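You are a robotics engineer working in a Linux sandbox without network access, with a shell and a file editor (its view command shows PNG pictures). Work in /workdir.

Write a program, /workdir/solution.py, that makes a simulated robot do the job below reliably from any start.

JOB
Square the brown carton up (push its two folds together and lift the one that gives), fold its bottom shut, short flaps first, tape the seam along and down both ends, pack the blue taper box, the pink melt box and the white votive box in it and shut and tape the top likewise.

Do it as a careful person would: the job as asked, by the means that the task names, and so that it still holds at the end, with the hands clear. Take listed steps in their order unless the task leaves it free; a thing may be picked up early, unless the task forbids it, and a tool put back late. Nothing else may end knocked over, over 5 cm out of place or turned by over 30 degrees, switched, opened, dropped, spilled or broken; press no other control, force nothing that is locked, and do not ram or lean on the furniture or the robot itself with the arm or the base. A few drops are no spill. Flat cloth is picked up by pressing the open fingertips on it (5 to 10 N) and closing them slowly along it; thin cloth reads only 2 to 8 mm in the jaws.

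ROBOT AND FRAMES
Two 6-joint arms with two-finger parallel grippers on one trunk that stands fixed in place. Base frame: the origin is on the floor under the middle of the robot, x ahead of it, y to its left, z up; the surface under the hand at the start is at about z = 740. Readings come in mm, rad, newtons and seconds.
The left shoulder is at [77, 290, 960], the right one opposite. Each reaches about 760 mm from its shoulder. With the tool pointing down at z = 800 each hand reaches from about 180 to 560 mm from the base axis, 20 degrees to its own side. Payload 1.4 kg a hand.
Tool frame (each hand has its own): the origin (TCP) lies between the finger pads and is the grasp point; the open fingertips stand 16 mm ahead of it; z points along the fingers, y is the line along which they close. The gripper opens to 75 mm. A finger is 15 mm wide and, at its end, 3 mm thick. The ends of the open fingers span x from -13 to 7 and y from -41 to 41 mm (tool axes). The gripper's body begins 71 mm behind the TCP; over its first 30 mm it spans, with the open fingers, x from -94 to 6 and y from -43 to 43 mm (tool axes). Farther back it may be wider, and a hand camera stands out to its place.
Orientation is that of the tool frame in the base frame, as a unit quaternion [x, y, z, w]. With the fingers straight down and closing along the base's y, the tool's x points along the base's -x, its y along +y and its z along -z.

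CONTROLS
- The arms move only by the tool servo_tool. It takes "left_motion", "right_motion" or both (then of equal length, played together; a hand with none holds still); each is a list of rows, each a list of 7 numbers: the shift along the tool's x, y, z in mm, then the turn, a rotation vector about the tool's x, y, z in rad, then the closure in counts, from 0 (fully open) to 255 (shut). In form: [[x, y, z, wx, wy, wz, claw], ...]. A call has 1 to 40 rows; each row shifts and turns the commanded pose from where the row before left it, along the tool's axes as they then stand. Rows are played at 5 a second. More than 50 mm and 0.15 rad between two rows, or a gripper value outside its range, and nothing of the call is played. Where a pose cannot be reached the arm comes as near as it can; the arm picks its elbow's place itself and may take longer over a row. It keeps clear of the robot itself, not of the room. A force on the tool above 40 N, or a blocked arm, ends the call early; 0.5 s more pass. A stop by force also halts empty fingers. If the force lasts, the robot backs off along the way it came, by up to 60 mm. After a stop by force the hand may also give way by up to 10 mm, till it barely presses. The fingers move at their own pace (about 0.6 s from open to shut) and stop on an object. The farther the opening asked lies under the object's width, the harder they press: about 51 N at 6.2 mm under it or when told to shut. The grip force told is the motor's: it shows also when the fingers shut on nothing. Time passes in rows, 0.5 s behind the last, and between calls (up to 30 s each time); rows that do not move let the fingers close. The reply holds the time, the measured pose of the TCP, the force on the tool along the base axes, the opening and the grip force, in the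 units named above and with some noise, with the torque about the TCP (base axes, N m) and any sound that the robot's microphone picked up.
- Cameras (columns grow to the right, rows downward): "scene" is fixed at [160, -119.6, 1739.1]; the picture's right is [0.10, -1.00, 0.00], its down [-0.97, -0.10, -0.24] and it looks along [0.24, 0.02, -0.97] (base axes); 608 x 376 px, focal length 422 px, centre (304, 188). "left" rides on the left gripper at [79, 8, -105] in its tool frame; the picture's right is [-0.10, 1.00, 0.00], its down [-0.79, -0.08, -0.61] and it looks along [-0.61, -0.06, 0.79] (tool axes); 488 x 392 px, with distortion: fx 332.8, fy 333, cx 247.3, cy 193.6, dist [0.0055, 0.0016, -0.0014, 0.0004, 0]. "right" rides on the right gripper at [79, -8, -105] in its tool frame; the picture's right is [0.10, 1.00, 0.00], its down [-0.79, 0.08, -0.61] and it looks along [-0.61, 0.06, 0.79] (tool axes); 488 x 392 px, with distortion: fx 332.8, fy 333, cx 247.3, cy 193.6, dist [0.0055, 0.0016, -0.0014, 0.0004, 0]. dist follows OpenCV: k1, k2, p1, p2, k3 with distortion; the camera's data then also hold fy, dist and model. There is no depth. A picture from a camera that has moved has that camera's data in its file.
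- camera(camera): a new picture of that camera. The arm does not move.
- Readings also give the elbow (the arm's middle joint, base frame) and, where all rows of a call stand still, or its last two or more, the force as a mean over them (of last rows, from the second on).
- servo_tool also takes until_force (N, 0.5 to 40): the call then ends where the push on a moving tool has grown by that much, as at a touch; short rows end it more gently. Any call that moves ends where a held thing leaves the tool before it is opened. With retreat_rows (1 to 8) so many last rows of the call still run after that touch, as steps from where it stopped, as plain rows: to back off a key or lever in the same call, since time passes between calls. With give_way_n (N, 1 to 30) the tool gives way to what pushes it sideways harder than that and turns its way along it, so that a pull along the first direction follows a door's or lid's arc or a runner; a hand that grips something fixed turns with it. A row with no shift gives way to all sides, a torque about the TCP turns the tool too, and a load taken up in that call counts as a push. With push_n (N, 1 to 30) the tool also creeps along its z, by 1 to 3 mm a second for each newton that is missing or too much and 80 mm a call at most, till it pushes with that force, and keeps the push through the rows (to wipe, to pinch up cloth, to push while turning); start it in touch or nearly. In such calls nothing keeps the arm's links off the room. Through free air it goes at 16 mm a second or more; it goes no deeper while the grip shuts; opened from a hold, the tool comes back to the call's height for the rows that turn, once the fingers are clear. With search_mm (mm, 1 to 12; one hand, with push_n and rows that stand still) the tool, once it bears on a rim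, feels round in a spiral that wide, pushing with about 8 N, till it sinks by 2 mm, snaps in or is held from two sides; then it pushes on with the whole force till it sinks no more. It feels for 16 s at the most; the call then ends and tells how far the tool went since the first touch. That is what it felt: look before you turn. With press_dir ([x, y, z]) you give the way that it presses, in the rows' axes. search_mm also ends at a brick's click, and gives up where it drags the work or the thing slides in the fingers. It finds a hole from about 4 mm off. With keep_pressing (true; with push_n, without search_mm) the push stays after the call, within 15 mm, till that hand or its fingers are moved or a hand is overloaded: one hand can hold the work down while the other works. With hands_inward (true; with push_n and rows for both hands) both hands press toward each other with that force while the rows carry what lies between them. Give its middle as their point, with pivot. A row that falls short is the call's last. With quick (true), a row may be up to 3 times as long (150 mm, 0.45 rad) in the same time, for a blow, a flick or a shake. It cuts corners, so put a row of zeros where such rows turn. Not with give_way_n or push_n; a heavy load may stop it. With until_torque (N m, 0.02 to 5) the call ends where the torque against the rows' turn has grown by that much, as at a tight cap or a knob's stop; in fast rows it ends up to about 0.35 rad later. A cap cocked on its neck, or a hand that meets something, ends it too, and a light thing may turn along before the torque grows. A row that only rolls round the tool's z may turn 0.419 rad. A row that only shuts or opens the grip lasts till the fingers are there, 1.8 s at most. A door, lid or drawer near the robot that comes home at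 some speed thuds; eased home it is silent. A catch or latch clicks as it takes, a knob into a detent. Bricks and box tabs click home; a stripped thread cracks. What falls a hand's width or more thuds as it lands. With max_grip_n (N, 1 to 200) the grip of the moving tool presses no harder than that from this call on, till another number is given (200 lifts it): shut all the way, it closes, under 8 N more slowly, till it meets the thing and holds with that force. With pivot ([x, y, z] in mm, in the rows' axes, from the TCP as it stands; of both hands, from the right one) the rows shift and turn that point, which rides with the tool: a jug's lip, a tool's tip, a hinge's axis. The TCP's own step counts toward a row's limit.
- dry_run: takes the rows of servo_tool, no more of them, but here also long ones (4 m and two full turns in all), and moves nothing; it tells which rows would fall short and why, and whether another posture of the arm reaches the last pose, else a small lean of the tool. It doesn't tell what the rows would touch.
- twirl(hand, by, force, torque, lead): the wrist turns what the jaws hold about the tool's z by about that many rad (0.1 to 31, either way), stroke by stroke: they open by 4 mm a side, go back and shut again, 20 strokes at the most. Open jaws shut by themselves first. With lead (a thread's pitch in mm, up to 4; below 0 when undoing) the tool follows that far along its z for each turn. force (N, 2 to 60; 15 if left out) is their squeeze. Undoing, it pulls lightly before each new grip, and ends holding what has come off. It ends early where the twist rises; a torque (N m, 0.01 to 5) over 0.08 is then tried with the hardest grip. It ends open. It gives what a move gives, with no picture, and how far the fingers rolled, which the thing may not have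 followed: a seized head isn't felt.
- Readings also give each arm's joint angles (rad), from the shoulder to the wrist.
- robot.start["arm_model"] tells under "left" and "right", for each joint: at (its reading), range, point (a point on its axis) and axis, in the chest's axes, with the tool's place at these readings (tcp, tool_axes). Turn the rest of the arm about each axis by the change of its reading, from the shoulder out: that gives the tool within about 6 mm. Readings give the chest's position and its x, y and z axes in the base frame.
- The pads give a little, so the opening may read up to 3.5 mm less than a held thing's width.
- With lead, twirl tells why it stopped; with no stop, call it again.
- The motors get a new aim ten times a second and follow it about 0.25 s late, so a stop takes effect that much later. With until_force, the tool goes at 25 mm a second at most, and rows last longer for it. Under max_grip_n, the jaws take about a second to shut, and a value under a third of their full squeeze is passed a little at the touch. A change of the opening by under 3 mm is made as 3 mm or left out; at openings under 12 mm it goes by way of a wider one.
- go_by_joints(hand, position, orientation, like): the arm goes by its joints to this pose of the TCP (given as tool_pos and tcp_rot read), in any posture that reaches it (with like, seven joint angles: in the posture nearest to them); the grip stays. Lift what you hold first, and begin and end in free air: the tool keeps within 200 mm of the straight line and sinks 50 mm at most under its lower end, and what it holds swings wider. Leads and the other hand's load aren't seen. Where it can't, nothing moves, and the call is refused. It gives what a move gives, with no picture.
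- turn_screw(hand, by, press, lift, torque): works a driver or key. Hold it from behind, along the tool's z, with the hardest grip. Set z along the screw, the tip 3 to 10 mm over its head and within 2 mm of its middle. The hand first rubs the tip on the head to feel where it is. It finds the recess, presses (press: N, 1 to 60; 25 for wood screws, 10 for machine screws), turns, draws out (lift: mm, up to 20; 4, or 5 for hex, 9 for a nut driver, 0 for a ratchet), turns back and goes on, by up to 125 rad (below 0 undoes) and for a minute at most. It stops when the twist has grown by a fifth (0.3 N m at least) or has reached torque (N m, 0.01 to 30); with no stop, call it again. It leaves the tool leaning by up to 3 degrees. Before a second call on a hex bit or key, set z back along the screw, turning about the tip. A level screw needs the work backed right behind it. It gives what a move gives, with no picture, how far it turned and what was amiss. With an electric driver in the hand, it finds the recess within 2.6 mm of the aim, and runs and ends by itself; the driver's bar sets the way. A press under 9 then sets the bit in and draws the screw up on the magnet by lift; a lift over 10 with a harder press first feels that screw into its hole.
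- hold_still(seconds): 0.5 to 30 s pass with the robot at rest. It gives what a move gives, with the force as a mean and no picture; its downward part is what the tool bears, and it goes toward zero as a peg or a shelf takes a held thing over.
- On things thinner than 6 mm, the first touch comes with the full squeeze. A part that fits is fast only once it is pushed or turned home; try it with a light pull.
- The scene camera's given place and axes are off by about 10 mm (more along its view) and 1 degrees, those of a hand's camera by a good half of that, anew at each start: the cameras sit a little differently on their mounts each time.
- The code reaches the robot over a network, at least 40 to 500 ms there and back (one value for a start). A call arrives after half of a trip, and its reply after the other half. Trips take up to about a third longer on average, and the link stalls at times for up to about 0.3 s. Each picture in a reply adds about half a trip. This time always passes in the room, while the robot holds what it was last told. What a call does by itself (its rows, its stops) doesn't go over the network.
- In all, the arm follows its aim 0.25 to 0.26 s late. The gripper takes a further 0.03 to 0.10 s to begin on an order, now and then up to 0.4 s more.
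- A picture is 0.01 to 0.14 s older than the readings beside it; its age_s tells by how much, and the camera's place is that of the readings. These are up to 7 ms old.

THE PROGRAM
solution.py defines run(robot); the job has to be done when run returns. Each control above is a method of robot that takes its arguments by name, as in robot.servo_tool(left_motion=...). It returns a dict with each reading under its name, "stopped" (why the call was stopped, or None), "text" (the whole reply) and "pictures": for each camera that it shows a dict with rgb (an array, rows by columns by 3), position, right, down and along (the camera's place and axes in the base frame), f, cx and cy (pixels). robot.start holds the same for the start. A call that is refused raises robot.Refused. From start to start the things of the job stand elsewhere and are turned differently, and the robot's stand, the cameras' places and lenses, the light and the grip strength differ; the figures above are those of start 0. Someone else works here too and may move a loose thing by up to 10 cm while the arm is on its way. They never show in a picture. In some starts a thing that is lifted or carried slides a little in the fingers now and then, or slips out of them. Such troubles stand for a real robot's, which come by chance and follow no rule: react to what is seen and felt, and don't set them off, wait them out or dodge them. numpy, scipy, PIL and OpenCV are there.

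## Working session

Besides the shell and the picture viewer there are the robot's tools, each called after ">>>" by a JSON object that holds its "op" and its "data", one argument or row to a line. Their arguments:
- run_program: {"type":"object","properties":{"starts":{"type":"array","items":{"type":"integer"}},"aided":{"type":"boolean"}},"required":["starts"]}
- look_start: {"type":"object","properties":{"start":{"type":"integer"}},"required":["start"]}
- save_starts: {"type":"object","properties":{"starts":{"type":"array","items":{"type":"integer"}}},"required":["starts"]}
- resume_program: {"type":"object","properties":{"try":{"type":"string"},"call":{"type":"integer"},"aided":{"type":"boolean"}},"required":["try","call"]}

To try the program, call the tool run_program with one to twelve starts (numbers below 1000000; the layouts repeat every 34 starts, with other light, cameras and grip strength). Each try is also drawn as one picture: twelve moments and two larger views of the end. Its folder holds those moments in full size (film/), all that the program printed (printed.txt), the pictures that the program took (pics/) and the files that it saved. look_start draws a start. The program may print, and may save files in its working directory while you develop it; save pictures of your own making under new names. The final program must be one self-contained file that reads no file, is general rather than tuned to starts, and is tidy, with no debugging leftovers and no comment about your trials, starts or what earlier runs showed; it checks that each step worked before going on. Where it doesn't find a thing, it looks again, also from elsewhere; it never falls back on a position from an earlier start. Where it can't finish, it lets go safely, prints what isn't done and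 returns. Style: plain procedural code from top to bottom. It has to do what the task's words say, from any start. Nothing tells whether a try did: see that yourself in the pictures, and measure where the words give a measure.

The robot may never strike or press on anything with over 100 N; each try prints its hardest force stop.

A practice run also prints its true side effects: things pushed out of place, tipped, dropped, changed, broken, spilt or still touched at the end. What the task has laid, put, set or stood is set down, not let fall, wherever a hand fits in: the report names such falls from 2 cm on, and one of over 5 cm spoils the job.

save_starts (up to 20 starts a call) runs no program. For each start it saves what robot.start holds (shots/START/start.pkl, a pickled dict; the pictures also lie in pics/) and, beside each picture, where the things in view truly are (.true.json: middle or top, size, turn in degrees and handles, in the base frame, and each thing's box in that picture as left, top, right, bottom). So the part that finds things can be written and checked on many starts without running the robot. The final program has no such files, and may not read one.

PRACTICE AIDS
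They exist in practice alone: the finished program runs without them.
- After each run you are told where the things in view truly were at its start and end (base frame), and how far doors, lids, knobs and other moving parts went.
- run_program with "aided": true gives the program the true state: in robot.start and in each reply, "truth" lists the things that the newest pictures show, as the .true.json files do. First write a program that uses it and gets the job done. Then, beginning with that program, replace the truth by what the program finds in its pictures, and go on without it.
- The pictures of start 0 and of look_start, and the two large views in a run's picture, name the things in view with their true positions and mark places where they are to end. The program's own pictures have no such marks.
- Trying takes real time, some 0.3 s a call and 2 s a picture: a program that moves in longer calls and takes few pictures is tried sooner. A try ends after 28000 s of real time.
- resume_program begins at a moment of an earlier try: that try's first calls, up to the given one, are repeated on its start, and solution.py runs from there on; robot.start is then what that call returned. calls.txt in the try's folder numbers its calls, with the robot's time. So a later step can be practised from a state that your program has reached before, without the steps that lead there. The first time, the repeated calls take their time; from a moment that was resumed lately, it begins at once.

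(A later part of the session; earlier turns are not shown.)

```bash
cd /workdir && cat src/a_motion.py
```

```text
"""Squares up a carton, tapes its bottom, packs three boxes into it and tapes its top.

Lengths are in mm, angles in degrees (joint readings in rad) and forces in newtons.
"""
import math

import cv2
import numpy as np
from scipy.optimize import least_squares
from scipy.spatial.transform import Rotation

HANDS = ('left', 'right')
X, Y, Z = np.eye(3)
TABLE = 740.0

LINK = {}   # the robot and its newest readings
ARM = {}    # for each hand: its kinematic model
HAND = {}   # for each hand: what it was last told and what it holds
ROOM = {}   # what has been found in the room


class Trouble(Exception):
    """A step did not work."""


# ---------------------------------------------------------------- geometry

def vec(*values):
    return np.array(values, float)


def cos(degrees):
    return math.cos(math.radians(degrees))


def sin(degrees):
    return math.sin(math.radians(degrees))


def norm(v):
    return float(np.linalg.norm(v))


def unit(v):
    return np.asarray(v, float) / norm(v)


def level(point):
    """The place on the table under a point."""
    return vec(point[0], point[1], TABLE)


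def heading(degrees):
    return vec(cos(degrees), sin(degrees), 0)


def bearing(v):
    return math.degrees(math.atan2(v[1], v[0]))


def wrap(degrees, period=360):
    return (degrees + period / 2) % period - period / 2


def frame(z, x):
    """Axes with the given z, and with x as near the given one as it can be."""
    z = unit(z)
    x = unit(x - z * (x @ z))
    return np.column_stack([x, np.cross(z, x), z])


def matrix(turn):
    return cv2.Rodrigues(np.asarray(turn, float))[0]


def rotvec(R):
    return Rotation.from_matrix(R).as_rotvec()


def about(axis, degrees):
    return matrix(unit(axis) * math.radians(degrees))


def between(a, b, share):
    return a[0] + (b[0] - a[0]) * share, a[1] @ matrix(rotvec(a[1].T @ b[1]) * share)


def steps(a, b, shift, turn):
    """How many steps of at most this shift and turn (rad) lead from one pose to another."""
    return max(1, math.ceil(max(norm(a[0] - b[0]) / shift, norm(rotvec(a[1].T @ b[1])) / turn) - 1e-6))


# ---------------------------------------------------------------- kinematics

JOINTS = [0, 1, 3, 4, 5, 6]
TIP = vec(-3, 0, 16)                                      # middle of the fingertips, tool frame
FRICTION = np.radians([0.4, 1.0, 1.05, 1.3, 1.0, 0.85])   # how far each joint trails its command
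STIFFNESS = vec(80, 80, 80, 10, 10, 10)                   # N m / rad


def load_arms(start):
    chest = vec(*start['chest position'])
    for hand in HANDS:
        model = start['arm_model'][hand]
        ARM[hand] = dict(at=np.array(model['at'])[JOINTS], range=np.array(model['range'])[JOINTS],
                         points=np.array(model['point'])[JOINTS] + chest,
                         axes=np.array([unit(a) for a in np.array(model['axis'])[JOINTS]]),
                         p=vec(*model['tcp']) + chest, R=np.array(model['tool_axes']).T)
        HAND[hand] = dict(trail=np.zeros(6), claw=0, push=None, load=None, held=[])
        adopt(hand)


def forward(hand, q):
    """Tool position, tool axes, joint points and joint axes at the joint angles q."""
    arm = ARM[hand]
    R, shift, points, axes = np.eye(3), np.zeros(3), [], []
    for point, axis, angle in zip(arm['points'], arm['axes'], q - arm['at']):
        points.append(R @ point + shift)
        axes.append(R @ axis)
        R = R @ matrix(axis * angle)
        shift = points[-1] - R @ point
    return R @ arm['p'] + shift, R @ arm['R'], np.array(points), np.array(axes)


def inverse(hand, p, R, q, rounds=40):
    """Joint angles near q that reach a pose, and by how much they miss it."""
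    low, high = ARM[hand]['range'].T
    for _ in range(rounds):
        now, axes_now, points, axes = forward(hand, q)
        miss = np.r_[p - now, 200 * rotvec(R @ axes_now.T)]
        if norm(miss) < 0.1:
            break
        slope = np.vstack([np.cross(axes, now - points).T, 200 * axes.T])
        change = np.linalg.solve(slope.T @ slope + 30 * np.eye(6), slope.T @ miss)
        q = np.clip(q + change * min(1, 0.4 / np.abs(change).max()), low + 0.02, high - 0.02)
    return q, norm(miss)


def shoulder(hand):
    return ARM[hand]['points'][0]


def facing(hand, p, roll=0.0):
    """Joint angles with the arm turned toward a point and the hand pointing down."""
    turn = math.radians(bearing(p - shoulder(hand))) * ARM[hand]['axes'][0][2]
    return vec(turn, 0.4, 1.4, 1.0, math.pi / 2, roll)


def best_posture(hand, point, R, on, weights, margin):
    """Joint angles, clear of their limits, that bring the tool's point `on` to `point` in axes near R."""
    low, high = ARM[hand]['range'].T
    low, high = low + np.radians(margin + vec(0, 0, 14, 0, 0, 0)), high - math.radians(margin)
    weigh = 40 * np.diag(weights) @ R.T

    def miss(q):
        p, axes = forward(hand, q)[:2]
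        return np.r_[p + axes @ on - point, weigh @ rotvec(axes @ R.T)]

    def slope(q):
        p, tool_axes, points, axes = forward(hand, q)
        return np.vstack([np.cross(axes, p + tool_axes @ on - points).T, weigh @ axes.T])

    return least_squares(miss, facing(hand, point), slope, (low, high), xtol=1e-3, ftol=1e-4, max_nfev=60).x


def nearest(hand, point, R, on=TIP, weights=(1, 1, 1), margin=8):
    """The axes nearest to R in which the arm brings the tool's point `on` to `point`."""
    return forward(hand, best_posture(hand, point, R, on, weights, margin))[1]


def posture(hand, p, R):
    """Joint angles that reach a pose, or None."""
    for roll in (0, -1.5, 1.5, None):
        start = best_posture(hand, p, R, 0 * TIP, (3, 3, 3), 2) if roll is None else facing(hand, p, roll)
        q, miss = inverse(hand, p, R, start, 30)
        if miss < 3:
            return q
    return None


# ---------------------------------------------------------------- motion

def call(control, **arguments):
    reply = getattr(LINK['robot'], control)(**arguments)
    if 'left_tool_pos' in reply:
        LINK['now'] = reply
    return reply


def joints(hand):
    return np.array(LINK['now'][hand + '_joint angles'])[JOINTS]


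def pose(hand):
    now = LINK['now']
    return vec(*now[hand + '_tool_pos']), Rotation.from_quat(now[hand + '_tcp_rot']).as_matrix()


def place(hand, on=TIP):
    p, R = pose(hand)
    return p + R @ on


def opening(hand):
    return LINK['now'][hand + '_gripper_width']


def way(point, R, force=None, gap=None, on=TIP):
    """A waypoint: the tool's point `on` lies at `point` and pushes with `force`, the jaws `gap` apart."""
    return (point - R @ on, R, None if gap is None else round(255 * (1 - gap / 75)),
            None if force is None else (force, on))


def command(hand, q, trail, push):
    """The pose to ask for so that the soft joints come to q and the tool pushes as wanted."""
    p, R, points, axes = forward(hand, q)
    torque = np.zeros(6)
    for burden in (HAND[hand]['load'], push):
        if burden is not None:
            torque += np.cross(axes, p + R @ burden[1] - points) @ burden[0] / 1000
    low, high = ARM[hand]['range'].T
    return forward(hand, np.clip(q + FRICTION * trail + torque / STIFFNESS, low + 0.005, high - 0.005))[:2]


def adopt(hand, normals=(), on=TIP):
    """Lets the next move start from where the hand has got to, so that it makes up what is missing.

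    Along the normals of what the point `on` presses against, the aim stays, and so does the force.
    """
    state = HAND[hand]
    p, R = pose(hand)
    for normal in normals:
        p = p + normal * (normal @ (state['goal'][0] + state['goal'][1] @ on - p - R @ on))
    state['q'] = inverse(hand, p, R, joints(hand))[0]
    state['goal'] = p, R
    state['aim'] = command(hand, state['q'], state['trail'], state['push'])


def blend(a, b, share):
    if a is None and b is None:
        return None
    a, b = a or (0 * b[0], b[1]), b or (0 * a[0], a[1])
    return a[0] + (b[0] - a[0]) * share, a[1] + (b[1] - a[1]) * share


def plan(ways, shift, turn, swing):
    """The states that the hands pass through, one for each row."""
    states = {hand: [dict(HAND[hand])] for hand in ways}
    for index in range(len(next(iter(ways.values())))):
        starts = {hand: states[hand][-1] for hand in ways}
        ends = {hand: (*ways[hand][index], None, None)[:4] for hand in ways}
        count = max(steps(starts[hand]['goal'], ends[hand], shift, turn) for hand in ways)
        if swing:
            arcs = {hand: posture(hand, *ends[hand][:2]) for hand in ways}
            if any(q is None for q in arcs.values()):
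                raise Trouble('a pose is out of reach')
            count = max(count, *(int(np.abs(arcs[hand] - starts[hand]['q']).max() / (1.3 * turn)) for hand in ways))
        for share in np.arange(1, count + 1) / count:
            news = {}
            for hand in ways:
                start, last, (_, _, claw, push) = starts[hand], states[hand][-1], ends[hand]
                if swing:
                    goal = forward(hand, start['q'] + (arcs[hand] - start['q']) * share)[:2]
                else:
                    goal = between(start['goal'], ends[hand], share)
                q, miss = inverse(hand, *goal, last['q'])
                if miss > 20:
                    raise Trouble('a pose is out of reach')
                trail = np.clip(last['trail'] + (q - last['q']) / 0.003, -1, 1)
                push = blend(start['push'], push, share)
                news[hand] = dict(last, goal=goal, q=q, trail=trail, push=push, aim=command(hand, q, trail, push),
                                  claw=start['claw'] if claw is None else claw)
            parts = max(steps(states[hand][-1]['aim'], news[hand]['aim'], 48, 0.145) for hand in ways)
            for hand, new in news.items():
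                aim = states[hand][-1]['aim']
                states[hand] += [dict(new, aim=between(aim, new['aim'], (k + 1) / parts)) for k in range(parts)]
    return states


def row(a, b, claw):
    return [*(a[1].T @ (b[0] - a[0])).tolist(), *rotvec(a[1].T @ b[1]).tolist(), claw]


def play(ways, shift=30, turn=0.11, rest=1, swing=False, **options):
    """Plays each hand's waypoints, in straight lines or (swing) by the joints. True if it got through."""
    states = plan(ways, shift, turn, swing)
    for hand in ways:
        states[hand] += states[hand][-1:] * rest
    for first in range(0, len(states[hand]) - 1, 40):
        parts = {hand: states[hand][first:first + 41] for hand in ways}
        rows = {hand + '_motion': [row(a['aim'], b['aim'], b['claw']) for a, b in zip(part, part[1:])]
                for hand, part in parts.items()}
        reply = call('servo_tool', **rows, **options)
        for hand, part in parts.items():
            HAND[hand] = dict(part[-1])
        if reply['stopped'] or 'out of reach' in reply['text']:
            for hand in ways:
                if 'is now the measured' in reply['text']:
                    HAND[hand].update(trail=np.zeros(6), push=None)
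                adopt(hand)
            return False
    return True


def move(ways, tries=0, within=2.0, **options):
    """Like play, but from where the hands are, and with further tries till the readings show the last poses."""
    for _ in range(tries + 1):
        for hand in ways:
            adopt(hand)
        if not play(ways, **options):
            return False
        options['swing'] = False
        ways = {hand: path[-1:] for hand, path in ways.items() if steps(pose(hand), path[-1], within, within / 100) > 1}
        if not ways:
            break
    return True


def grip(hand, gap, force=200):
    """Works the jaws in place and gives their opening."""
    state = HAND[hand]
    state['claw'] = round(255 * (1 - gap / 75))
    call('servo_tool', **{hand + '_motion': [[0] * 6 + [state['claw']]] * 3}, max_grip_n=force)
    return opening(hand)


def creep(hand, point, R, within=1.0, tries=5):
    """Brings the fingertips onto a point by the readings, in steps smaller than the joints' friction."""
    state = HAND[hand]
    for _ in range(tries):
        if norm(place(hand) - point) < within:
            break
        q = joints(hand)
        change = inverse(hand, point - R @ TIP, R, q)[0] - inverse(hand, *pose(hand), q)[0]
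        change[np.abs(change) < np.radians([0.08, 0.08, 0.08, 0.15, 0.15, 0.4])] = 0
        trail = np.where(change == 0, state['trail'], state['trail'] + 0.7 * (np.sign(change) - state['trail']))
        a, b = command(hand, q, state['trail'], None), command(hand, q + 0.9 * change, trail, None)
        path = [a, between(a, b, 0.5), b, b]
        call('servo_tool', **{hand + '_motion': [row(u, v, state['claw']) for u, v in zip(path, path[1:])]})
        moved = (joints(hand) - q) * np.sign(change) > np.maximum(0.25 * np.abs(change), np.radians(0.06))
        state['trail'] = np.where(moved, np.sign(change), np.clip(trail + 0.9 * change / FRICTION, -1, 1))
        adopt(hand)


# ---------------------------------------------------------------- ways through free air

FINGER = [(-3, 0, 8, 10), (-15, 3, -20, 22), (-15, 12, -55, 25), (-50, 12, -60, 25), (-80, 15, -62, 20)]
PALM = [(-44, 0, -110, 45), (-44, 0, -170, 45), (40, 0, -120, 12), (93, 0, -118, 22)]


def balls(hand, q, gap=None):
    """Middles and radii of balls that fill the hand, what it holds and the forearm."""
    p, R, points, _ = forward(hand, q)
    half = (75 * (1 - HAND[hand]['claw'] / 255) if gap is None else gap) / 2
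    fingers = [(x, side * (half + y), z, r) for side in (-1, 1) for x, y, z, r in FINGER]
    tool = np.array(fingers + PALM + HAND[hand]['held'], float)
    forearm = [points[2] + (points[3] - points[2]) * share for share in (0.3, 0.55, 0.8, 1)] + [points[4]]
    return np.vstack([p + tool[:, :3] @ R.T, forearm]), np.r_[tool[:, 3], [45] * 5]


def clearance(hand, q, gap=None):
    """How far the arm stays from the table, the other arm, the robot's shelf and the carton."""
    middles, radii = balls(hand, q, gap)
    other = HANDS[hand == 'left']
    others, sizes = balls(other, HAND[other]['q'])
    room = np.minimum(middles[:, 2] - TABLE, (np.linalg.norm(middles[:, None] - others, axis=2) - sizes).min(axis=1))
    for middle, along, half, top in [(vec(60, 0, 0), X, (100, 500), 870), *ROOM.get('blocks', [])]:
        offset = middles - middle
        out = np.column_stack([np.abs(offset @ along) - half[0], np.abs(offset @ np.cross(Z, along)) - half[1],
                               middles[:, 2] - top])
        room = np.minimum(room, np.linalg.norm(np.maximum(out, 0), axis=1) + np.minimum(out.max(axis=1), 0))
    return (room - radii).min()


def raised(hand, q, rise):
    """Joint angles that hold the tool higher up, turned as little as may be."""
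    p, R = forward(hand, q)[:2]
    up, miss = inverse(hand, p + Z * rise, R, q, 15)
    if miss < 1 and up[2] > min(q[2], 0.6) - 0.01 and abs(up[3]) < max(1.42, abs(q[3]) + 0.01):
        return up
    up = q.copy()
    for _ in range(12):
        now, _, points, axes = forward(hand, up)
        slope = np.cross(axes, now - points).T[:, :3]
        up[:3] += 0.7 * np.linalg.solve(slope.T @ slope + 100 * np.eye(3), slope.T @ (p + Z * rise - now))
        up[2] = max(up[2], min(q[2], 0.6))
    low, high = ARM[hand]['range'].T
    return np.clip(up, low + 0.05, high - 0.05)


def free_rises(hand, q):
    """The postures straight above q, by their rise, from the first that is clear of everything."""
    above = {rise: raised(hand, q, rise) for rise in range(0, 281, 40)}
    room = {rise: min(clearance(hand, up), 5) for rise, up in above.items()}
    return {rise: up for rise, up in above.items() if rise >= max(room, key=room.get)}


def route(hand, end):
    """Waypoints that lead up, over and down to a pose."""
    first, last = joints(hand), posture(hand, *end[:2])
    if last is None:
        raise Trouble('a pose is out of reach')
    ups, downs = (free_rises(hand, q) for q in (first, last))
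    spare = [clearance(hand, q) - 3 for q in (first, last)]
    low = [forward(hand, q)[0][2] - 3 for q in (first, last)]
    best = None
    for up, down in sorted(((a, b) for a in ups for b in downs), key=sum):
        worst = 0
        for share in np.linspace(0, 1, 17):
            q = ups[up] + (downs[down] - ups[up]) * share
            need = min(25, spare[0] + 100 * share + up, spare[1] + 100 * (1 - share) + down)
            height = min(TABLE + 130, low[0] + 900 * share + up, low[1] + 900 * (1 - share) + down)
            worst = min(worst, clearance(hand, q) - need, forward(hand, q)[0][2] - height)
            if best is not None and worst <= best[0]:
                break
        if best is None or worst > best[0]:
            best = worst, [forward(hand, q)[:2] for q, rise in ((ups[up], up), (downs[down], down)) if rise]
        if worst >= 0:
            break
    return best[1] + [end]


def travel(hand, end, tries=0):
    """Goes through free air to a waypoint."""
    if move({hand: route(hand, end)}, tries, swing=True):
        return
    if not (park(hand) and move({hand: route(hand, end)}, tries, swing=True)):
        raise Trouble('the %s arm was held up on its way' % hand)


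def park(*hands):
    """Turns the arms aside, out of the scene camera's view of the table."""
    ways = {}
    for hand in hands or HANDS:
        out = heading(70 if hand == 'left' else -70)
        end = level(shoulder(hand)) + out * 290 + Z * 300, frame(out * sin(20) - Z * cos(20), -out)
        if norm(pose(hand)[0] - end[0]) > 40:
            ways[hand] = route(hand, end)
    count = max(map(len, ways.values()), default=0)
    return not ways or move({hand: path + path[-1:] * (count - len(path)) for hand, path in ways.items()},
                            shift=45, turn=0.13, rest=0, swing=True)
```

```bash
cd /workdir && cat src/b_vision.py src/b_vision2.py
```

```text
# ---------------------------------------------------------------- pictures

def shoot(name):
    """A new picture with its camera's data."""
    return camera_of(call('camera', camera=name)['pictures'][name], name)


def camera_of(view, name):
    camera = dict(name=name, image=np.asarray(view['rgb'], np.float32), place=vec(*view['position']),
                  axes=np.column_stack([view['right'], view['down'], view['along']]),
                  lens=np.array([[view['f'], 0, view['cx']], [0, view.get('fy', view['f']), view['cy']], [0, 0, 1]]))
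    if any(view.get('dist', ())):
        camera['image'] = cv2.undistort(camera['image'], camera['lens'], vec(*view['dist']))
    return dict(camera, **ROOM.get('scene', {})) if name == 'scene' else camera


def project(camera, points):
    rays = (np.asarray(points, float) - camera['place']) @ camera['axes'] @ camera['lens'].T
    return rays[..., :2] / np.maximum(rays[..., 2:], 1)


def overhead(camera, image, middle, half, step):
    """The camera turned to look straight down on a square about a point, with `step` mm to a pixel."""
    size, axes = int(2 * half / step) + 1, np.diag([1.0, -1.0, -1.0])
    ray = (middle - camera['place']) @ axes
    lens = np.array([[ray[2], 0, half - ray[0]], [0, ray[2], half - ray[1]], [0, 0, step]]) / step
    warp = lens @ axes @ camera['axes'] @ np.linalg.inv(camera['lens'])
    return dict(place=camera['place'], axes=axes, lens=lens, image=cv2.warpPerspective(image, warp, (size, size)))


def outline(camera, solids):
    """A mask of what some convex solids, each given by its corners, cover in the picture."""
    mask = np.zeros(camera['image'].shape[:2], np.uint8)
    for corners in solids:
        pixels = np.clip(project(camera, corners) * 16, -1e5, 1e5).round().astype(np.int32)
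        cv2.fillConvexPoly(mask, cv2.convexHull(pixels), 1, shift=4)
    return mask


def widened(mask, pixels):
    return cv2.dilate(mask, cv2.getStructuringElement(cv2.MORPH_ELLIPSE, (2 * pixels + 1,) * 2))


def tones(rgb):
    """Logarithms of brightness, of red over green and of blue over green."""
    red, green, blue = np.moveaxis(np.log(rgb + 4), -1, 0)
    return np.stack([np.log(rgb.mean(axis=-1) + 4), red - green, blue - green], axis=-1)


def tints(camera):
    """The picture's tones, counted from the table's light grey."""
    values = tones(overhead(camera, camera['image'], vec(500, 0, TABLE), 560, 8)['image']).reshape(-1, 3)
    values = values[(values[:, 0] > 4.2) & (np.abs(values[:, 1:]) < 0.2).all(axis=1)]
    grey = np.median(values, axis=0) if len(values) else vec(5, 0, 0)
    for width in (0.08, 0.05, 0.04, 0.04):
        weights = np.exp(-(((values - grey) / (6 * width, width, width)) ** 2).sum(axis=1))
        grey = (weights @ values + 1e-6 * grey) / (weights.sum() + 1e-6)
    return (tones(camera['image']) - grey).astype(np.float32)


TINTS = dict(card=(-0.4, 0.22, -0.33), blue=(-0.55, -0.41, 0.46), pink=(0.05, 0.38, 0.11), green=(-0.65, -0.47, -0.33),
             orange=(-0.45, 0.41, -0.72), wood=(0.1, 0.14, -0.3), dark=(-1.3, 0, 0), table=(0, 0, 0))


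def likeness(tint, wanted, others):
    """From 1, where the picture has one of the wanted tints, to -1, where it has one of the others."""
    def away(choices):
        return np.min([np.linalg.norm((tint - np.float32(c)) * np.float32([0.25, 1, 1]), axis=-1) for c in choices], axis=0)
    return np.clip((away(others) - away(wanted)) / 0.15, -1, 1)


def whiteness(tint, spread):
    """From 1, where the picture is brighter than the table about it, to -1; print does not count."""
    grey = np.linalg.norm(tint[..., 1:], axis=-1)
    table = ((grey < 0.05) & (np.abs(tint[..., 0]) < 0.22)).astype(np.float32)
    around = cv2.blur(tint[..., 0] * table, (spread, spread)) / (cv2.blur(table, (spread, spread)) + 0.02)
    bright = cv2.morphologyEx(cv2.GaussianBlur(tint[..., 0], (3, 3), 0), cv2.MORPH_CLOSE, np.ones((spread // 60 * 2 + 3,) * 2))
    return np.clip(np.minimum((bright - around - 0.13) / 0.08, (0.19 - cv2.blur(grey, (3, 3))) / 0.05), -1, 1)


def locate(camera, evidence, shape, guess, reach, yaws, loose=(), rim=0.0):
    """The pose (x, y, yaw and what else is loose) in which a shape covers the evidence best, and how well it does.

    It is sought within `reach` of the guess, in the given turns from it; `rim` weighs a clear margin round it.
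    """
    def view(at, margin, step):
        corners = np.vstack(shape(*at))
        middle = (corners.min(axis=0) + corners.max(axis=0)) / 2
        plain = overhead(camera, evidence[:1, :1], middle, 0, 1)
        return overhead(camera, evidence, middle, np.linalg.norm(project(plain, corners), axis=1).max() + margin, step)

    def pattern(top, at, step):
        inside = outline(top, shape(*at))
        return inside * np.float32(1 + rim) - rim * widened(inside, round(12 / step)) if rim else inside

    guess = vec(*guess)
    wide, narrow, best = view(guess, reach + 16, 4), view(guess, 16, 4), (-np.inf, guess)
    for yaw in yaws:
        at = guess + np.eye(len(guess))[2] * yaw
        scores = cv2.matchTemplate(wide['image'], np.float32(pattern(narrow, at, 4)), cv2.TM_CCORR)
        _, score, _, spot = cv2.minMaxLoc(scores)
        at[:2] += (spot + narrow['lens'][:2, 2] - wide['lens'][:2, 2]) * (4, -4)
        best = max(best, (score, at), key=lambda pair: pair[0])

    def fitness(at):
        strain = sum(((value - usual) / give) ** 2 for value, usual, give in zip(at[3:], guess[3:], loose))
        return cv2.mean(top['image'] * pattern(top, at, step))[0] * top['image'].size * step ** 2 - 100 * strain

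    at = best[1]
    for step, strides in ((2, (8, 4, 2)), (0.8, (1, 0.5))):
        top = view(at, 30, step)
        score = fitness(at)
        for stride in strides:
            for _ in range(12):
                before, first = score, at
                for change in [*np.diag(vec(1, 1, 0.6, *[1] * len(loose)) * stride), None]:
                    change = at - first if change is None else change
                    for trial in (at + change, at - change):
                        if (value := fitness(trial)) > score:
                            at, score = trial, value
                            break
                if score == before:
                    break
    inside = outline(top, shape(*at))
    margin = widened(inside, 15) - widened(inside, 4)
    return at, (cv2.mean(top['image'], inside)[0], -cv2.mean(top['image'], margin)[0])


# ---------------------------------------------------------------- the shapes of things

LENGTH, WIDTH, DEPTH, FLAP, BOARD = 210.0, 150.0, 101.0, 75.0, 3.5
SIZES = {'blue': (165, 48, 26), 'pink': (105, 52, 34), 'white': (125, 44, 40)}
CUBE = np.array([(a, b, c) for a in (0, 1) for b in (0, 1) for c in (0, 1)], float)


def slab(corner, *edges):
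    return corner + CUBE @ np.array(edges)


def box_shape(name, x, y, yaw, low=0, base=TABLE):
    length, width, height = SIZES[name]
    along, across = heading(yaw) * length, heading(yaw + 90) * width
    return [slab(vec(x, y, base + low) - (along + across) / 2, along, across, Z * (height - low))]


def lying_shape(x, y, yaw, angle):
    """The carton on its side, opened by an angle; x and y are its middle when it is flat."""
    right, ahead = heading(yaw), heading(yaw + 90)
    fold, rise = vec(x, y, TABLE + BOARD) - right * (LENGTH + WIDTH) / 2, right * cos(angle) + Z * sin(angle)
    out, long, short = Z * cos(angle) - right * sin(angle), ahead * (DEPTH + 2 * FLAP), ahead * (DEPTH + 2 * FLAP - 2 * BOARD)
    return [slab(fold - long / 2, right * LENGTH, long, -Z * BOARD),
            slab(fold - long / 2 + rise * WIDTH, right * LENGTH, long, Z * BOARD),
            slab(fold - short / 2, rise * WIDTH, short, out * BOARD),
            slab(fold - short / 2 + right * LENGTH, rise * WIDTH, short, -out * BOARD)]


def standing_shape(rim, x, y, yaw, shear, *bends):
    """The carton's walls and upper flaps; these are bent in by their angles: near end, far end, near side, far side."""
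    along, across, solids = heading(yaw), heading(yaw + 90 + shear), []
    for bend, (out, side) in zip(bends, ((along * LENGTH, across * WIDTH), (-along * LENGTH, across * WIDTH),
                                         (across * WIDTH, along * LENGTH), (-across * WIDTH, along * LENGTH))):
        high = rim - TABLE - BOARD * (norm(side) < norm(out))
        normal, foot = unit(out - side * (side @ out) / (side @ side)), vec(x, y, TABLE) + (out - side) / 2
        solids += [slab(foot - unit(side) * 2, side + unit(side) * 4, Z * high, normal * BOARD),
                   slab(foot + Z * high + unit(side) * 3, side - unit(side) * 6, (Z * cos(bend) - normal * sin(bend)) * FLAP,
                        (normal * cos(bend) + Z * sin(bend)) * BOARD)]
    if rim < TABLE + DEPTH + FLAP / 2:
        solids.append(slab(vec(x, y, TABLE) - (along * LENGTH + across * WIDTH) / 2, along * LENGTH, across * WIDTH, Z))
    return solids


def gun_shape(x, y, yaw):
    """The tape gun's roll and handle; x and y are the middle of the roll."""
    along, across = heading(yaw), heading(yaw + 90)
    roll = [vec(x, y, TABLE + up) + heading(turn) * 55 for turn in range(0, 360, 15) for up in (5, 53)]
    return [np.array(roll), slab(vec(x, y, TABLE + 12) - along * 191 - across * 38, along * 130, across * 22, Z * 34)]


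# ---------------------------------------------------------------- calibration

def sight(camera, point, middles, radii):
    """By how much the line of sight to a point passes some balls."""
    ray = unit(point - camera['place'])
    return (np.linalg.norm(np.cross(middles - point, ray), axis=1) - radii).min()


def tips_in_view(camera, hand, q):
    """Whether a camera sees the shut fingertips from the side and clear of the arm."""
    p, R = forward(hand, q)[:2]
    point = p + R @ TIP
    middles, radii = balls(hand, q, 0)
    far = np.linalg.norm(middles - point, axis=1) > 50
    return abs(R[:, 2] @ unit(point - camera['place'])) < cos(45) and sight(camera, point, middles[far], radii[far]) > 22


def find_edges(camera, evidence, solids, reach):
    """Points of the solids' outline, its normals there and the pixels where the evidence shows that edge cleanly."""
    covered, points, normals = outline(camera, solids), [], []
    for corners in solids:
        pixels = project(camera, corners)
        hull = cv2.convexHull(np.float32(pixels), returnPoints=False).ravel()
        for a, b in zip(hull, np.roll(hull, -1)):
            count = int(norm(corners[b] - corners[a]) / 12)
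            for share in (np.arange(count) + 1) / (count + 1):
                points.append(corners[a] + (corners[b] - corners[a]) * share)
                normals.append(unit(pixels[b] - pixels[a])[::-1] * (1, -1))
    points, normals, offsets = np.array(points), np.array(normals), np.arange(-reach, reach + 0.1, 0.5)
    lines = np.float32(project(camera, points)[:, None] + normals[:, None] * offsets[:, None])
    profiles = cv2.remap(evidence, lines, None, cv2.INTER_LINEAR)
    outer = ~cv2.remap(covered, lines, None, cv2.INTER_NEAREST)[:, len(offsets) // 2 + 4].astype(bool)
    step = np.clip(np.cumsum(profiles, axis=1).argmax(axis=1), 6, len(offsets) - 8)
    near = np.take_along_axis(profiles, step[:, None] + np.arange(-6, 8), axis=1)
    clean = outer & (near[:, :3].min(axis=1) > 0.4) & (near[:, -3:].max(axis=1) < -0.6)
    shift = offsets[step] + 0.25 + np.clip(near / 0.5, -1, 1).sum(axis=1) / 4
    return points[clean], normals[clean], (project(camera, points) + normals * shift[:, None])[clean]
```

```bash
cd /workdir && cat src/c_steps.py
```

```text
# ---------------------------------------------------------------- the carton




def sides(carton):
    """Directions along the standing carton (toward the left arm) and across it (toward the robot)."""
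    return heading(carton['yaw']), heading(carton['yaw'] + 90)


def hinge(carton, name):
    """Middle of an upper flap's crease and the way in which the flap folds."""
    along, across = sides(carton)
    sign = 1 if name.startswith('near') else -1
    top = vec(*carton['middle'][:2], carton['rim'])
    if name.endswith('end'):
        return top + along * sign * LENGTH / 2 - Z * BOARD, -sign * heading(carton['yaw'] + carton['shear'])
    return top + heading(carton['yaw'] + 90 + carton['shear']) * sign * WIDTH / 2, -sign * across


def drag_flat(flat, middle, yaw):
    """Slides the flat carton with a fingertip of each hand pressing on it."""
    def spot(hand, share):
        turned = flat['yaw'] + wrap(yaw - flat['yaw']) * share
        return flat['middle'] + (middle - flat['middle']) * share + about(Z, turned) @ spots[hand]

    def touch(hand, share, height, force=None, offset=0):
        point = spot(hand, share) + Z * height + offset
        out = heading(bearing(point - shoulder(hand)))
        return way(point, nearest(hand, point, frame(-Z, -out)), force, 0)

    across = about(Z, -(flat['yaw'] + wrap(yaw - flat['yaw']) / 2)) @ Y
    across = across * min(125 / max(abs(across[0]), 1e-3), 100 / max(abs(across[1]), 1e-3))
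    spots = dict(left=across, right=-across)
    for hand in HANDS:
        travel(hand, touch(hand, 0, 50))
    move({hand: [touch(hand, 0, 14)] for hand in HANDS}, tries=1)
    play({hand: [touch(hand, 0, 9, -Z * 3), touch(hand, 0, 9, -Z * 8)] for hand in HANDS}, shift=5)
    lag = {hand: level(place(hand)) - level(spot(hand, 0)) for hand in HANDS}
    for shares in ((0.25, 0.5), (0.75, 1), (1,), (1,)):
        missing = {hand: level(spot(hand, shares[-1]) + lag[hand]) - level(place(hand)) for hand in HANDS}
        if shares == (1,) and max(map(norm, missing.values())) < 8:
            break
        for hand in HANDS:
            adopt(hand, [Z])
        play({hand: [touch(hand, share, 9, unit(missing[hand]) * 2.5 - Z * 8, lag[hand]) for share in shares] for hand in HANDS}, shift=12)
    for hand in HANDS:
        adopt(hand, [Z])
    tips = {hand: place(hand) + Z * 45 for hand in HANDS}
    play({hand: [way(tips[hand], nearest(hand, tips[hand], pose(hand)[1]))] for hand in HANDS}, shift=15)
    park()


def pin_lower_layer(flat):
    """Stands the left fingertip on the lower flap, where it outreaches the upper one or that has risen from it."""
    right, ahead = heading(flat['yaw']), heading(flat['yaw'] + 90)
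    tilt = 38 if flat['open'] > 17 else 30
    pin = frame(right * sin(14) - Z * cos(tilt) + ahead * sin(tilt), ahead * 0.42 - right)
    edge = flat['middle'] - right * 60 - ahead * (DEPTH / 2 + FLAP)
    if flat['open'] > 17:
        travel('left', way(edge - ahead * 25 + Z * 50, pin, gap=0))
        move(dict(left=[way(edge + ahead * 6 + Z * 20, pin)]), tries=2)
        play(dict(left=[way(edge + ahead * 13 + Z * 3.5, pin, -Z * force) for force in (2, 7, 14)]), shift=6)
        return edge + ahead * 13 + Z * 3.5, pin

    spot = flat['middle'] - right * 50 + ahead * 45
    down = nearest('right', spot + Z * 45, frame(-Z - right * 0.45, right))
    travel('right', way(spot + Z * 75, down, gap=0))
    travel('left', way(edge - ahead * 20 + Z * 50, pin, gap=0))
    move(dict(left=[way(edge - ahead * 20 + Z * 17, pin)], right=[way(spot + Z * 18, down)]), tries=1)
    foot = edge - ahead * 20 + Z * 3
    play(dict(left=[way(foot, pin, -Z * force) for force in (3, 8, 12)],
              right=[way(spot + Z * 9, down, -Z * force) for force in (3, 10, 19)]), shift=6)
    pressed = place('left')[2]
    play(dict(left=[way(foot, pin, -Z * 4), way(foot, pin, -Z * 1.5)]))
    edge[2] = place('left')[2]
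    adopt('left', [Z])
    play(dict(left=[way(edge - ahead * 6, pin, -Z), way(edge, pin, ahead * 3.5 - Z / 2)]), shift=4)
    edge = edge + ahead * ((place('left') - edge) @ ahead)
    for attempt in range(4):
        adopt('left', [ahead])
        play(dict(left=[way(edge + Z * 7 + ahead * 4, pin, ahead * 3.5 + Z)]), shift=3)
        if place('left')[2] - edge[2] > 5:
            break
    play(dict(left=[way(edge + Z * 5 + ahead * 6, pin, ahead * 4)]), shift=5)
    seat = edge + Z * 3.5 + ahead * 6
    play(dict(left=[way(seat, pin, ahead * push - Z * force) for push, force in ((4, 2), (4.5, 5), (4, 8), (2.5, 14))]), shift=3)
    print('    dz', place('left')[2] - pressed)
    lift_off('right', 40)
    return (seat, pin) if 1.5 < place('left')[2] - pressed < 6.5 else None


def square_up(flat):
    """Holds the lower layer down with a fingertip, pushes the far fold toward the other and lifts it."""
    right, ahead = heading(flat['yaw']), heading(flat['yaw'] + 90)
    crease = flat['middle'] + right * 35

    def fold(angle, force=0.0, out=0, up=0):
        radius = np.interp(angle, [0, 15, 45], [148, 148, 132]) + out
        lean = np.interp(angle, [0, 15, 60], [25, 25, 50])
        point = crease + right * radius * cos(angle) + Z * (radius * sin(angle) + up)
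        R = frame(-right * sin(lean) - Z * cos(lean), -ahead) @ about(Z, np.interp(angle, [75, 120], [0, -35]))
        return way(point - ahead * np.interp(angle, [15, 90], [55, 62]), R, -right * force, 0)

    def lift(*stations):
        for angle, force in stations:
            hold = way(seat, pin, ahead * 1.5 + right * min(angle / 15, 3) - Z * min(14 + angle / 6, 19))
            if not play(dict(right=[fold(angle, force)], left=[hold]), shift=7, rest=0):
                return False
        return place('left')[2] > foot[2] - 3.5 and norm(place('left') - foot) < 25

    def show(tag): print('    ', tag, ints(10 * (place('left') - foot)), ints(place('right')), end=''); state()
    seated = pin_lower_layer(flat)
    if seated:
        (seat, pin), foot = seated, place('left')
        first = flat['open'] - 4 if flat['open'] > 17 else 0
        travel('right', fold(first, out=22, up=45))
        move(dict(right=[fold(first, out=22, up=0 if first else 12)]), tries=1)
        if not first:
            play(dict(right=[fold(0, out=20, up=-2)]), shift=8)
            play(dict(right=[fold(0, 2, out=-4), fold(0, 4, out=-4)]), shift=6); show('touch')
            crease = crease + right * ((place('right') - crease) @ right - 148)
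            adopt('right', [right, Z])
            play(dict(right=[fold(*step) for step in ((0, 4.5), (4, 4.5), (8, 4.5), (16, 4))]), shift=6)
        reached = first
        for angles in ((25, 35), (45, 55), (65, 75), (85, 95), (105, 115, 125), (135, 143, 150)):
            if angles[-1] > first:
                good = lift(*[(angle, np.interp(angle, [25, 45], [3, 1.5])) for angle in angles if angle > first]); show(angles[-1])
                reached = angles[-1]
                if not good:
                    break
        play(dict(right=[fold(angle) for angle in range(reached, reached // 3, -10)]), shift=15)
        p, R = pose('right')
        move(dict(right=[(p + right * 20 + Z * 10, R), (p + right * 40 + Z * 30, R), (p + right * 60 + Z * 60, R)]), rest=0)
    p, R = pose('left')
    move(dict(left=[(p + Z * 12, R), (p + Z * 28 - ahead * 22, R), (p + Z * 90 - ahead * 28 - right * 60, R)]), rest=0)


def stand_up(edge, inward, middle, yaw, tall, camera):
    """Takes the lying carton by the edge of its upper flap and stands it with that flap on top.

    `inward` points from that edge into the carton; the flap ends on the carton's side toward `yaw`.
    """
    def hold(crease, azimuth, pitch, back=0, gap=None):
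        down = heading(azimuth) * cos(pitch) - Z * sin(pitch)
        side = heading(azimuth + 90 * camera)
        fingers = down * cos(30) - side * sin(30)
        return way(crease - down * 42 + side * 15 - fingers * back, frame(fingers, side), gap=gap, on=0 * TIP)

    start, azimuth = edge + inward * FLAP, bearing(inward)
    end = vec(*middle[:2], TABLE + tall) + heading(yaw) * (WIDTH / 2 + 2)
    travel('right', hold(start + Z * 10, azimuth, 26, 105, 75))
    move(dict(right=[hold(start - Z * 20, azimuth, 26, 70)]), tries=1)
    move(dict(right=[hold(start - Z * 16, azimuth, 26, 40), hold(start - Z * 8, azimuth, 26)]), tries=1)
    play(dict(right=[hold(start - Z * 4, azimuth, 26, gap=37), hold(start, azimuth, 26, gap=0)]), rest=4, max_grip_n=200)
    state('pinched')
    path = []
    for share, pitch, height in ((0.05, 40, 225), (0.2, 60, 248), (0.4, 85, tall + 49), (0.6, 96, tall + 24), (1, 96, tall + 14)):
        crease = level(start + (end - start) * share) + Z * height
        path.append(hold(crease, azimuth + wrap(yaw - azimuth) * share, pitch))
    play(dict(right=path), shift=20)
    play(dict(right=[hold(end, yaw, 92)]), shift=8)
    grip('right', 45)
    lift_off('right', 75)


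def carry(carton, middle, yaw):
    """Slides the open carton to another place, holding it by its near long flap."""
    def hold(share, up=0, gap=None):
        turned = carton['yaw'] + wrap(yaw - carton['yaw']) * share
        point = (level(carton['middle'] + (middle - carton['middle']) * share) + heading(turned + 90) * (WIDTH / 2 + 2)
                 + Z * (carton['rim'] - TABLE + 48 + up))
        return way(point, nearest('right', point, frame(-Z, camera * heading(turned)), 0 * TIP), gap=gap, on=0 * TIP)

    camera = np.sign(heading(carton['yaw'] + wrap(yaw - carton['yaw']) / 2) @ (shoulder('right') - middle))
    travel('right', hold(0, 65, 56), tries=1)
    move(dict(right=[hold(0)]), tries=1)
    if grip('right', 0) > 1:
        move(dict(right=[hold(0.5, 2), hold(1, 2)]), tries=1, shift=15)
    grip('right', 40)
    lift_off('right', 75)


def nip(point, yaw, tilt, roll, gap, out=0, force=0, lift=0):
    """Waypoints for both hands with their fingertips on the carton's long walls, on either side of a point."""
    along, ways = heading(yaw), {}
    for hand, outward in (('left', np.cross(along, Z)), ('right', np.cross(Z, along))):
        tip = point + outward * (WIDTH / 2 + BOARD + 3 + out)
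        R = frame(-outward * cos(tilt) - Z * sin(tilt), Z * sin(roll) + along * cos(roll))
        ways[hand] = [way(tip, nearest(hand, tip, R, margin=5 + tilt / 6), Z * lift - outward * force, gap)]
    return ways


def align(carton, middle, yaw):
    """Slides and turns the closed carton between the open fingers of both hands."""
    start, end = carton['middle'] + Z * 115, middle + Z * 115
    for hand in HANDS:
        travel(hand, nip(start + Z * 25, carton['yaw'], 30, 90, 60, 40)[hand][0])
    move(nip(start, carton['yaw'], 30, 90, 60, 12), tries=1)
    for turned, shifted in ((0, 0), (0.33, 0), (0.67, 0), (1, 0.2), (1, 1)):
        play(nip(start + (end - start) * shifted, carton['yaw'] + (yaw - carton['yaw']) * turned, 30, 90, 60, 0, 5), shift=10, rest=0)
    play(nip(end, yaw, 30, 90, 60), shift=5)
    move(nip(end + Z * 10, yaw, 30, 90, 60, 40))


def turn_over(carton):
    """Nips the carton under its middle of mass, lifts it, lets it swing over and sets it down."""
    yaw = carton['yaw']
    point = carton['middle'] + heading(yaw) * 2
    def show(t):
        snap('scene'); T = DEV['seen']; r = vec(*DEV['truth']['brown carton']['centre'])
        print('  ', t, ints(place('left')), ints(place('right')), ints(LINK['now']['left_ft_force']), ints(LINK['now']['right_ft_force']), ints(r), DEV['truth']['brown carton']['yaw'], DEV['truth']['brown carton']['tilt'], [(k[13:], ints(T[k]['centre'])) for k in T if k.endswith(('left wall', 'right wall'))])
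    move(nip(point + Z * 125, yaw, 14, 0, 0, 35))
    move(nip(point + Z * 80, yaw, 9, 0, 0, 10), tries=1)
    for force in (2, 11):
        play(nip(point + Z * 80, yaw, 9, 0, 0, 0, force), shift=5)
    show('nipped')
    for up, tilt, roll in ((130, 9, 0), (175, 9, 0), (175, 9, 45), (175, 9, 90), (140, 9, 95), (112, 11, 95), (98, 15, 95), (80, 17, 95)):
        play(nip(point + Z * up, yaw, tilt, roll, 0, 0, 11, 0.7 * (up > 120)), shift=8, turn=0.08); show((up, roll))
    play(nip(point + Z * 95, yaw, 17, 95, 0), shift=5)
    move(nip(point + Z * 125, yaw, 25, 90, 0, 45), shift=15); show('free')


def lift_off(hand, rise):
    """Raises the hand straight up."""
    point, R = place(hand), pose(hand)[1]
    move({hand: [way(point + Z * up, nearest(hand, point + Z * up, R)) for up in (rise / 3, rise * 2 / 3, rise)]})


RAMP = vec(-25, 0, -3)   # on the sloping back of the shut fingers


def fold_flap(hand, carton, name):
    """Presses a standing flap over by its edge with the sloping back of the fingers, then flat with their tips."""
    crease, inward = hinge(carton, name)
    short = name.endswith('end')
    if not short:
        crease = crease + sides(carton)[0] * 25

    def at(point, tilt, force=None, on=RAMP):
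        return way(point, nearest(hand, point, frame(-Z * cos(tilt) - inward * sin(tilt), -inward), on), force, 0, on)

    def edge(angle):
        return crease + inward * (76 * sin(angle) - 2 * cos(angle)) + Z * (76 * cos(angle) + 2 * sin(angle))

    tilt = 37 if short else 33
    travel(hand, at(edge(0) - inward * 8 + Z * 34, tilt))
    move({hand: [at(edge(0) - inward * 8 + Z * 10, tilt)]}, tries=1)
    for angle, push, press in ((0, 1, 4), (14, 2, 8), (28, 2, 8), (42, 2, 8), (56, 1, 8), (70, 0, 9)):
        move({hand: [at(edge(angle), tilt, inward * push - Z * press)]}, shift=8)
    tip = level(place(hand)) + Z * (crease[2] - TABLE)
    for up, lean, press in ((8, 5, 10), (0, 11, 11), (-10, 17, 10), (-16, 22, 8))[:4 if short else 2]:
        adopt(hand, [Z])
        play({hand: [at(tip + Z * up, tilt - lean, -Z * press, TIP)]}, shift=8)
    move({hand: [at(tip + Z * 15 - inward * 5, 20, -Z * 2, TIP), at(tip + Z * 45 - inward * 12, 20, None, TIP),
                 at(tip + Z * 105 - inward * 15, 15, None, TIP)]}, shift=10, rest=0)


def crease_flap(carton, name):
    """Squeezes a half-folded short flap toward the inside of its wall, so that it stays down."""
    crease, inward = hinge(carton, name)
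    across = unit(np.cross(Z, inward))
    across = across * np.sign(across @ sides(carton)[1])

    def at(outer, gap, up, press=0):
        point = crease + inward * (gap / 2 - outer) + across * 42 + Z * up
        return way(point, nearest('right', point, frame(across * 0.08 - Z, across)), -Z * press, gap)

    travel('right', at(15, 58, 95))
    move(dict(right=[at(15, 58, 50)]), tries=1)
    for step in ((15, 58, 28, 2), (15, 58, 8, 6), (14, 57, -12, 7), (9, 50, -30, 6), (6, 44, -44, 4)):
        adopt('right', [Z])
        play(dict(right=[at(*step)]), shift=8)
    for gap in (34, 24):
        adopt('right', [Z])
        play(dict(right=[at(5, gap, -46, 3)]), rest=3, max_grip_n=25)
    move(dict(right=[at(6, 36, -44, 2), at(8, 44, -30, 1), at(10, 50, -10), at(12, 52, 30), at(12, 52, 100)]), shift=10, rest=0)


def shove_contents(carton, spread=True):
    """Pushes the upper boxes from the far end under the near flap, out of the far flap's way."""
    crease, inward = hinge(carton, 'far end')
    across = sides(carton)[1]

    def at(inside, height, lean, gap=0, push=0):
        point = level(crease + inward * inside + across * 34) + Z * height
        R = frame(across * 0.08 - Z * cos(lean) - inward * sin(lean), across)
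        return way(point, nearest('right', point, R), inward * push, gap)

    travel('right', at(45, 200, 15))
    move(dict(right=[at(30, 140, 25), at(12, 95, 28)]), tries=1); state('above')
    move(dict(right=[at(7, 70, 28), at(7, 52, 28)]), tries=1); snap('right'); state('in')
    for step in ((16, 54, 24, 20, 1), (26, 58, 22, 45, 1), (40, 62, 20, 75, 1)) if spread else ((30, 52, 20, 0, 2), (55, 52, 10, 0, 3), (80, 52, 5, 0, 3)):
        move(dict(right=[at(*step)]), shift=6, rest=2); snap('right'); state(str(step))
    move(dict(right=[at(50, 75, 10, 20), at(55, 130, 5, 0), at(55, 200, 5)]), shift=15)


def hold_shut(carton):
    """Presses both long flaps flat with the left fingers astride the seam, and keeps them so."""
    along = sides(carton)[0]
    point = vec(*carton['middle'][:2], carton['rim']) + along * 55
    R = frame(-along * sin(35) - Z * cos(35), along)
    travel('left', way(point + Z * 100, R, gap=75))
    move(dict(left=[way(point + Z * 60, R)]), tries=2)
    for height, gap, force in ((42, 70, 4), (30, 58, 10), (18, 46, 12), (8, 40, 13), (4, 40, 15)):
        move(dict(left=[way(point + Z * height, R, -Z * force, gap)]), shift=8, rest=2)


# ---------------------------------------------------------------- the boxes




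def on_box(box, grasp, up=0.0, gap=None):
    """The left fingers astride a box; the grasp gives their place along it and their tilt toward that end."""
    ahead, pitch = grasp
    along = heading(box['yaw'])
    point = box['middle'] + along * ahead + Z * (max(SIZES[box['name']][2] - 20, 9) + up)
    R = frame(along * sin(pitch) - Z * cos(pitch), along)
    return way(point, nearest('left', point, R, weights=(3, 1, 3), margin=5), gap=gap)


def take_box(box, grasp):
    length, width, height = SIZES[box['name']]
    travel('left', on_box(box, grasp, 65, 75), tries=1)
    move(dict(left=[on_box(box, grasp)]), tries=2, shift=15)
    held = abs(grip('left', 0, 25) - width) < 7
    p, R = pose('left')
    inside = [(*(R.T @ (box['middle'] + heading(box['yaw']) * share * (length / 2 - 22) + Z * height / 2 - p)), 32) for share in (-1, 0, 1)]
    HAND['left'].update(load=(Z * 1.5, np.array(inside[1][:3])), held=inside)
    move(dict(left=[on_box(box, grasp, 70)]), shift=15)
    return held


def let_go(box, grasp):
    HAND['left'].update(load=None, held=[])
    grip('left', SIZES[box['name']][1] + 7)


def lay_box(box, grasp):
    travel('left', on_box(box, grasp, 60))
    move(dict(left=[on_box(box, grasp, 12)]), tries=1)
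    move(dict(left=[on_box(box, grasp, -1)]), shift=6)
    let_go(box, grasp)
    move(dict(left=[on_box(box, grasp, 65)]))


def hook_box(box):
    """Draws a box nearer with the fingertips behind its far side."""
    length, width, height = SIZES[box['name']]
    out = heading(bearing(box['middle'] - shoulder('left')))
    along, across = (v * np.sign(v @ out) for v in (heading(box['yaw']), heading(box['yaw'] + 90)))
    for back in np.linspace(0, length / 2 - 16, 5):
        spot = box['middle'] - along * back + across * (width / 2 + 20)
        if norm(spot - level(shoulder('left'))) < 700:
            break

    def at(pull, up):
        point = spot - unit(across + out) * pull + Z * up
        return way(point, nearest('left', point, frame(-Z, np.cross(Z, out)), weights=(1, 1, 0.5), margin=5), gap=0)

    travel('left', at(25, height + 45))
    move(dict(left=[at(0, height + 12), at(0, height - 14)]), tries=1, shift=12)
    move(dict(left=[at(90, height - 16)]), shift=10)
    move(dict(left=[at(82, height + 10), at(85, height + 60)]))


def pack_box(box, grasp, carton, first=None):
    """Lowers the held box to its place in the carton; it may go down at `first` and slide over from there."""
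    start = box if first is None else dict(box, middle=first)
    clear = carton['rim'] + FLAP + 20 - box['middle'][2]
    travel('left', on_box(start, grasp, clear), tries=1); snap('left'); state('over')
    for up in np.linspace(clear, 6, 5)[1:]:
        move(dict(left=[on_box(start, grasp, up)]), shift=12); snap('left'); state('up %d' % up)
    if first is not None:
        move(dict(left=[on_box(box, grasp, 5)]), shift=8, tries=1)
    move(dict(left=[on_box(box, grasp, 0)]), shift=8)
    let_go(box, grasp); snap('left', 'scene'); state('laid')
    for up in np.linspace(0, clear, 4)[1:]:
        move(dict(left=[on_box(box, grasp, up)]), shift=15, rest=0)


# ---------------------------------------------------------------- the tape gun
# Its frame: origin in the roller, x along the handle toward the roller, y toward the roll of tape.

def on_handle(back, tilt, camera, up=0):
    """Where the tool holds the handle, in the gun's frame; camera is 1 for the camera toward the roller."""
    return vec(-back, 35, up), frame(vec(sin(tilt), 0, -cos(tilt)), camera * vec(cos(tilt), 0, sin(tilt)))


def holding(gun, grasp, back=0, gap=None):
    R = gun[1] @ grasp[1]
    return way(gun[0] + gun[1] @ grasp[0] - R[:, 2] * back, R, gap=gap, on=0 * TIP)


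def shift_gun(gun, goal):
    """Lays the gun down in another pose."""
    grasp = on_handle(205, 0, -1)
    travel('right', holding(gun, grasp, 75, 60))
    move(dict(right=[holding(gun, grasp)]), tries=2)
    grip('right', 0)
    play(dict(right=[holding(gun, grasp, 22), holding(goal, grasp, 22)]))
    play(dict(right=[holding(goal, grasp)]), shift=10)
    grip('right', 60)
    lift_off('right', 90)


def take_gun(gun):
    grasp = on_handle(210, 20, 1, 6)
    travel('right', holding(gun, grasp, 90, 60))
    move(dict(right=[holding(gun, grasp)]), tries=2)
    grip('right', 0)
    inside = [(*(grasp[1].T @ (vec(x, y, 0) - grasp[0])), r) for x, y, r in ((-280, 35, 22), (-109, 62, 60), (-50, 20, 32), (0, 0, 28))]
    HAND['right'].update(load=(Z * 4, np.array(inside[1][:3])), held=inside)
    p, R = holding(gun, grasp)[:2]
    play(dict(right=[(p + Z * 90, R)]))
    return grasp


def lay_gun(gun, grasp):
    p, R = holding(gun, grasp)[:2]
    travel('right', (p + Z * 70, R))
    move(dict(right=[(p + Z * 15, R)]), tries=1)
    HAND['right'].update(load=None, held=[])
    play(dict(right=[(p, R)]), shift=6)
    grip('right', 60)
    move(dict(right=[holding(gun, grasp, 90)]))


def steady(carton):
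    """Moves the left hand from the seam onto the far long flap, where it holds the carton down."""
    along, across = sides(carton)
    point, R = place('left'), pose('left')[1]
    move(dict(left=[way(point, R), way(point + Z * 25 + along * 10, R, gap=0)]), shift=10)
    point = vec(*carton['middle'][:2], carton['rim'] + BOARD / 2) + along * 45 - across * 58
    R = nearest('left', point, frame(-0.45 * along + 0.5 * across - 0.7 * Z, along))
    move(dict(left=[way(point + Z * 25, R), way(point + Z * 6, R)]), tries=1)
    play(dict(left=[way(point, R, -Z * 4)]))
    adopt('left', [Z])
    play(dict(left=[way(point, R, -Z * force) for force in (9, 14, 18)]))


def tape_seam(carton, grasp):
    """Rolls tape up the far end, along the seam and down the near end, and cuts it."""
    along, across = sides(carton)
    top = vec(*carton['middle'][:2], carton['rim'] + BOARD / 2)
    roller = grasp[1].T @ -grasp[0]
    wall, deck = LENGTH / 2 + BOARD + 12.5, 12.5

    def at(ahead, up, slope, push=0.0, press=0.0):
        nose = -(along * cos(slope) + Z * sin(slope))
        R = frame(np.cross(nose, Z * cos(slope) - along * sin(slope)), nose) @ grasp[1]
        return way(top + along * ahead + Z * up, R, along * push - Z * press, on=roller)

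    def show(station):
        P = place('right', roller) - top; print('   #%d' % DEV['n'], station, ints((P @ along, P @ across, P[2])), ints(10 * vec((top - top0) @ along, (top - top0) @ across, (top - top0)[2])), end='')
        t = DEV['seen'].get('green tape gun'); c = true_carton()
        if t:
            G = pose('right')[1] @ grasp[1].T; d = vec(*t['centre']) - place('right', roller) - G @ vec(-141, 52, 0); print(' true', ints((d @ along, d @ across, d[2])), ints(((c['middle'] - top0) @ along, (c['middle'] - top0) @ across, c['yaw'] - carton['yaw'])), end='')
        print(); keep()

    def roll(*stations):
        for station in stations:
            adopt('right', [along, Z], roller)
            play(dict(right=[at(*station)]), shift=6, turn=0.05); show(station)

    def fly(*stations):
        for station in stations:
            move(dict(right=[at(*station)]), shift=8); show(station)

    def beyond(direction, distance):
        return direction * ((place('right', roller) - top) @ direction - distance)

    top0 = top
    travel('right', at(-wall - 10, 45, 84))
    move(dict(right=[at(-wall - 10, 22, 84)]), tries=2); snap('left', 'scene'); show('look')
    fly((-wall - 32, 10, 86), (-wall - 32, -55, 86), (-wall - 25, -55, 86))
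    roll((-wall, -55, 86, 1), (-wall, -55, 86, 3.5))
    shift = beyond(along, -wall + 2); top = top + shift
    roll((-wall, -55, 86, 4.5), (-wall, -37, 86, 4.5, -1), (-wall, -19, 86, 4.5, -1), (-wall - 3, -8, 85), (-wall - 3, 24, 80))
    fly((-84, 24, 76)); snap('left')
    roll((-84, deck, 76, 0, 2), (-84, deck, 76, 0, 4))
    top = top + beyond(Z, deck)
    roll((-84, deck, 76, 0, 5), (-62, deck, 78, 1, 5), (-40, deck, 78, 1, 5)); snap('left')
    steady(carton)
    for ahead, slope in ((-15, 75), (15, 68), (45, 55), (65, 45), (78, 38)):
        roll((ahead, deck, slope, 0, 5))
        top = top + beyond(Z, deck - 2) * 0.7
    snap('left', 'scene')
    top = top - shift * 0.35
    for ahead in (86, 93, 99, 105):
        if (place('right', roller) - top) @ along < 93:
            roll((ahead, deck, 36, 0, 5))
    snap('left', 'scene')
    roll((96, deck + 3, 36))
    fly((96, deck + 6, 36), (wall + 12, deck + 4, 34), (wall + 12, -13, 34))
    roll((wall, -13, 34, -1.5), (wall, -13, 34, -3.5))
    top = top + beyond(along, wall - 2); snap('left')
    roll((wall, -13, 34, -4.5), (wall, -32, 34, -4.5, 1), (wall, -52, 34, -4.5, 1), (wall, -52, 48, -3), (wall + 20, -52, 50))
    fly((wall + 20, 50, 50))
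```

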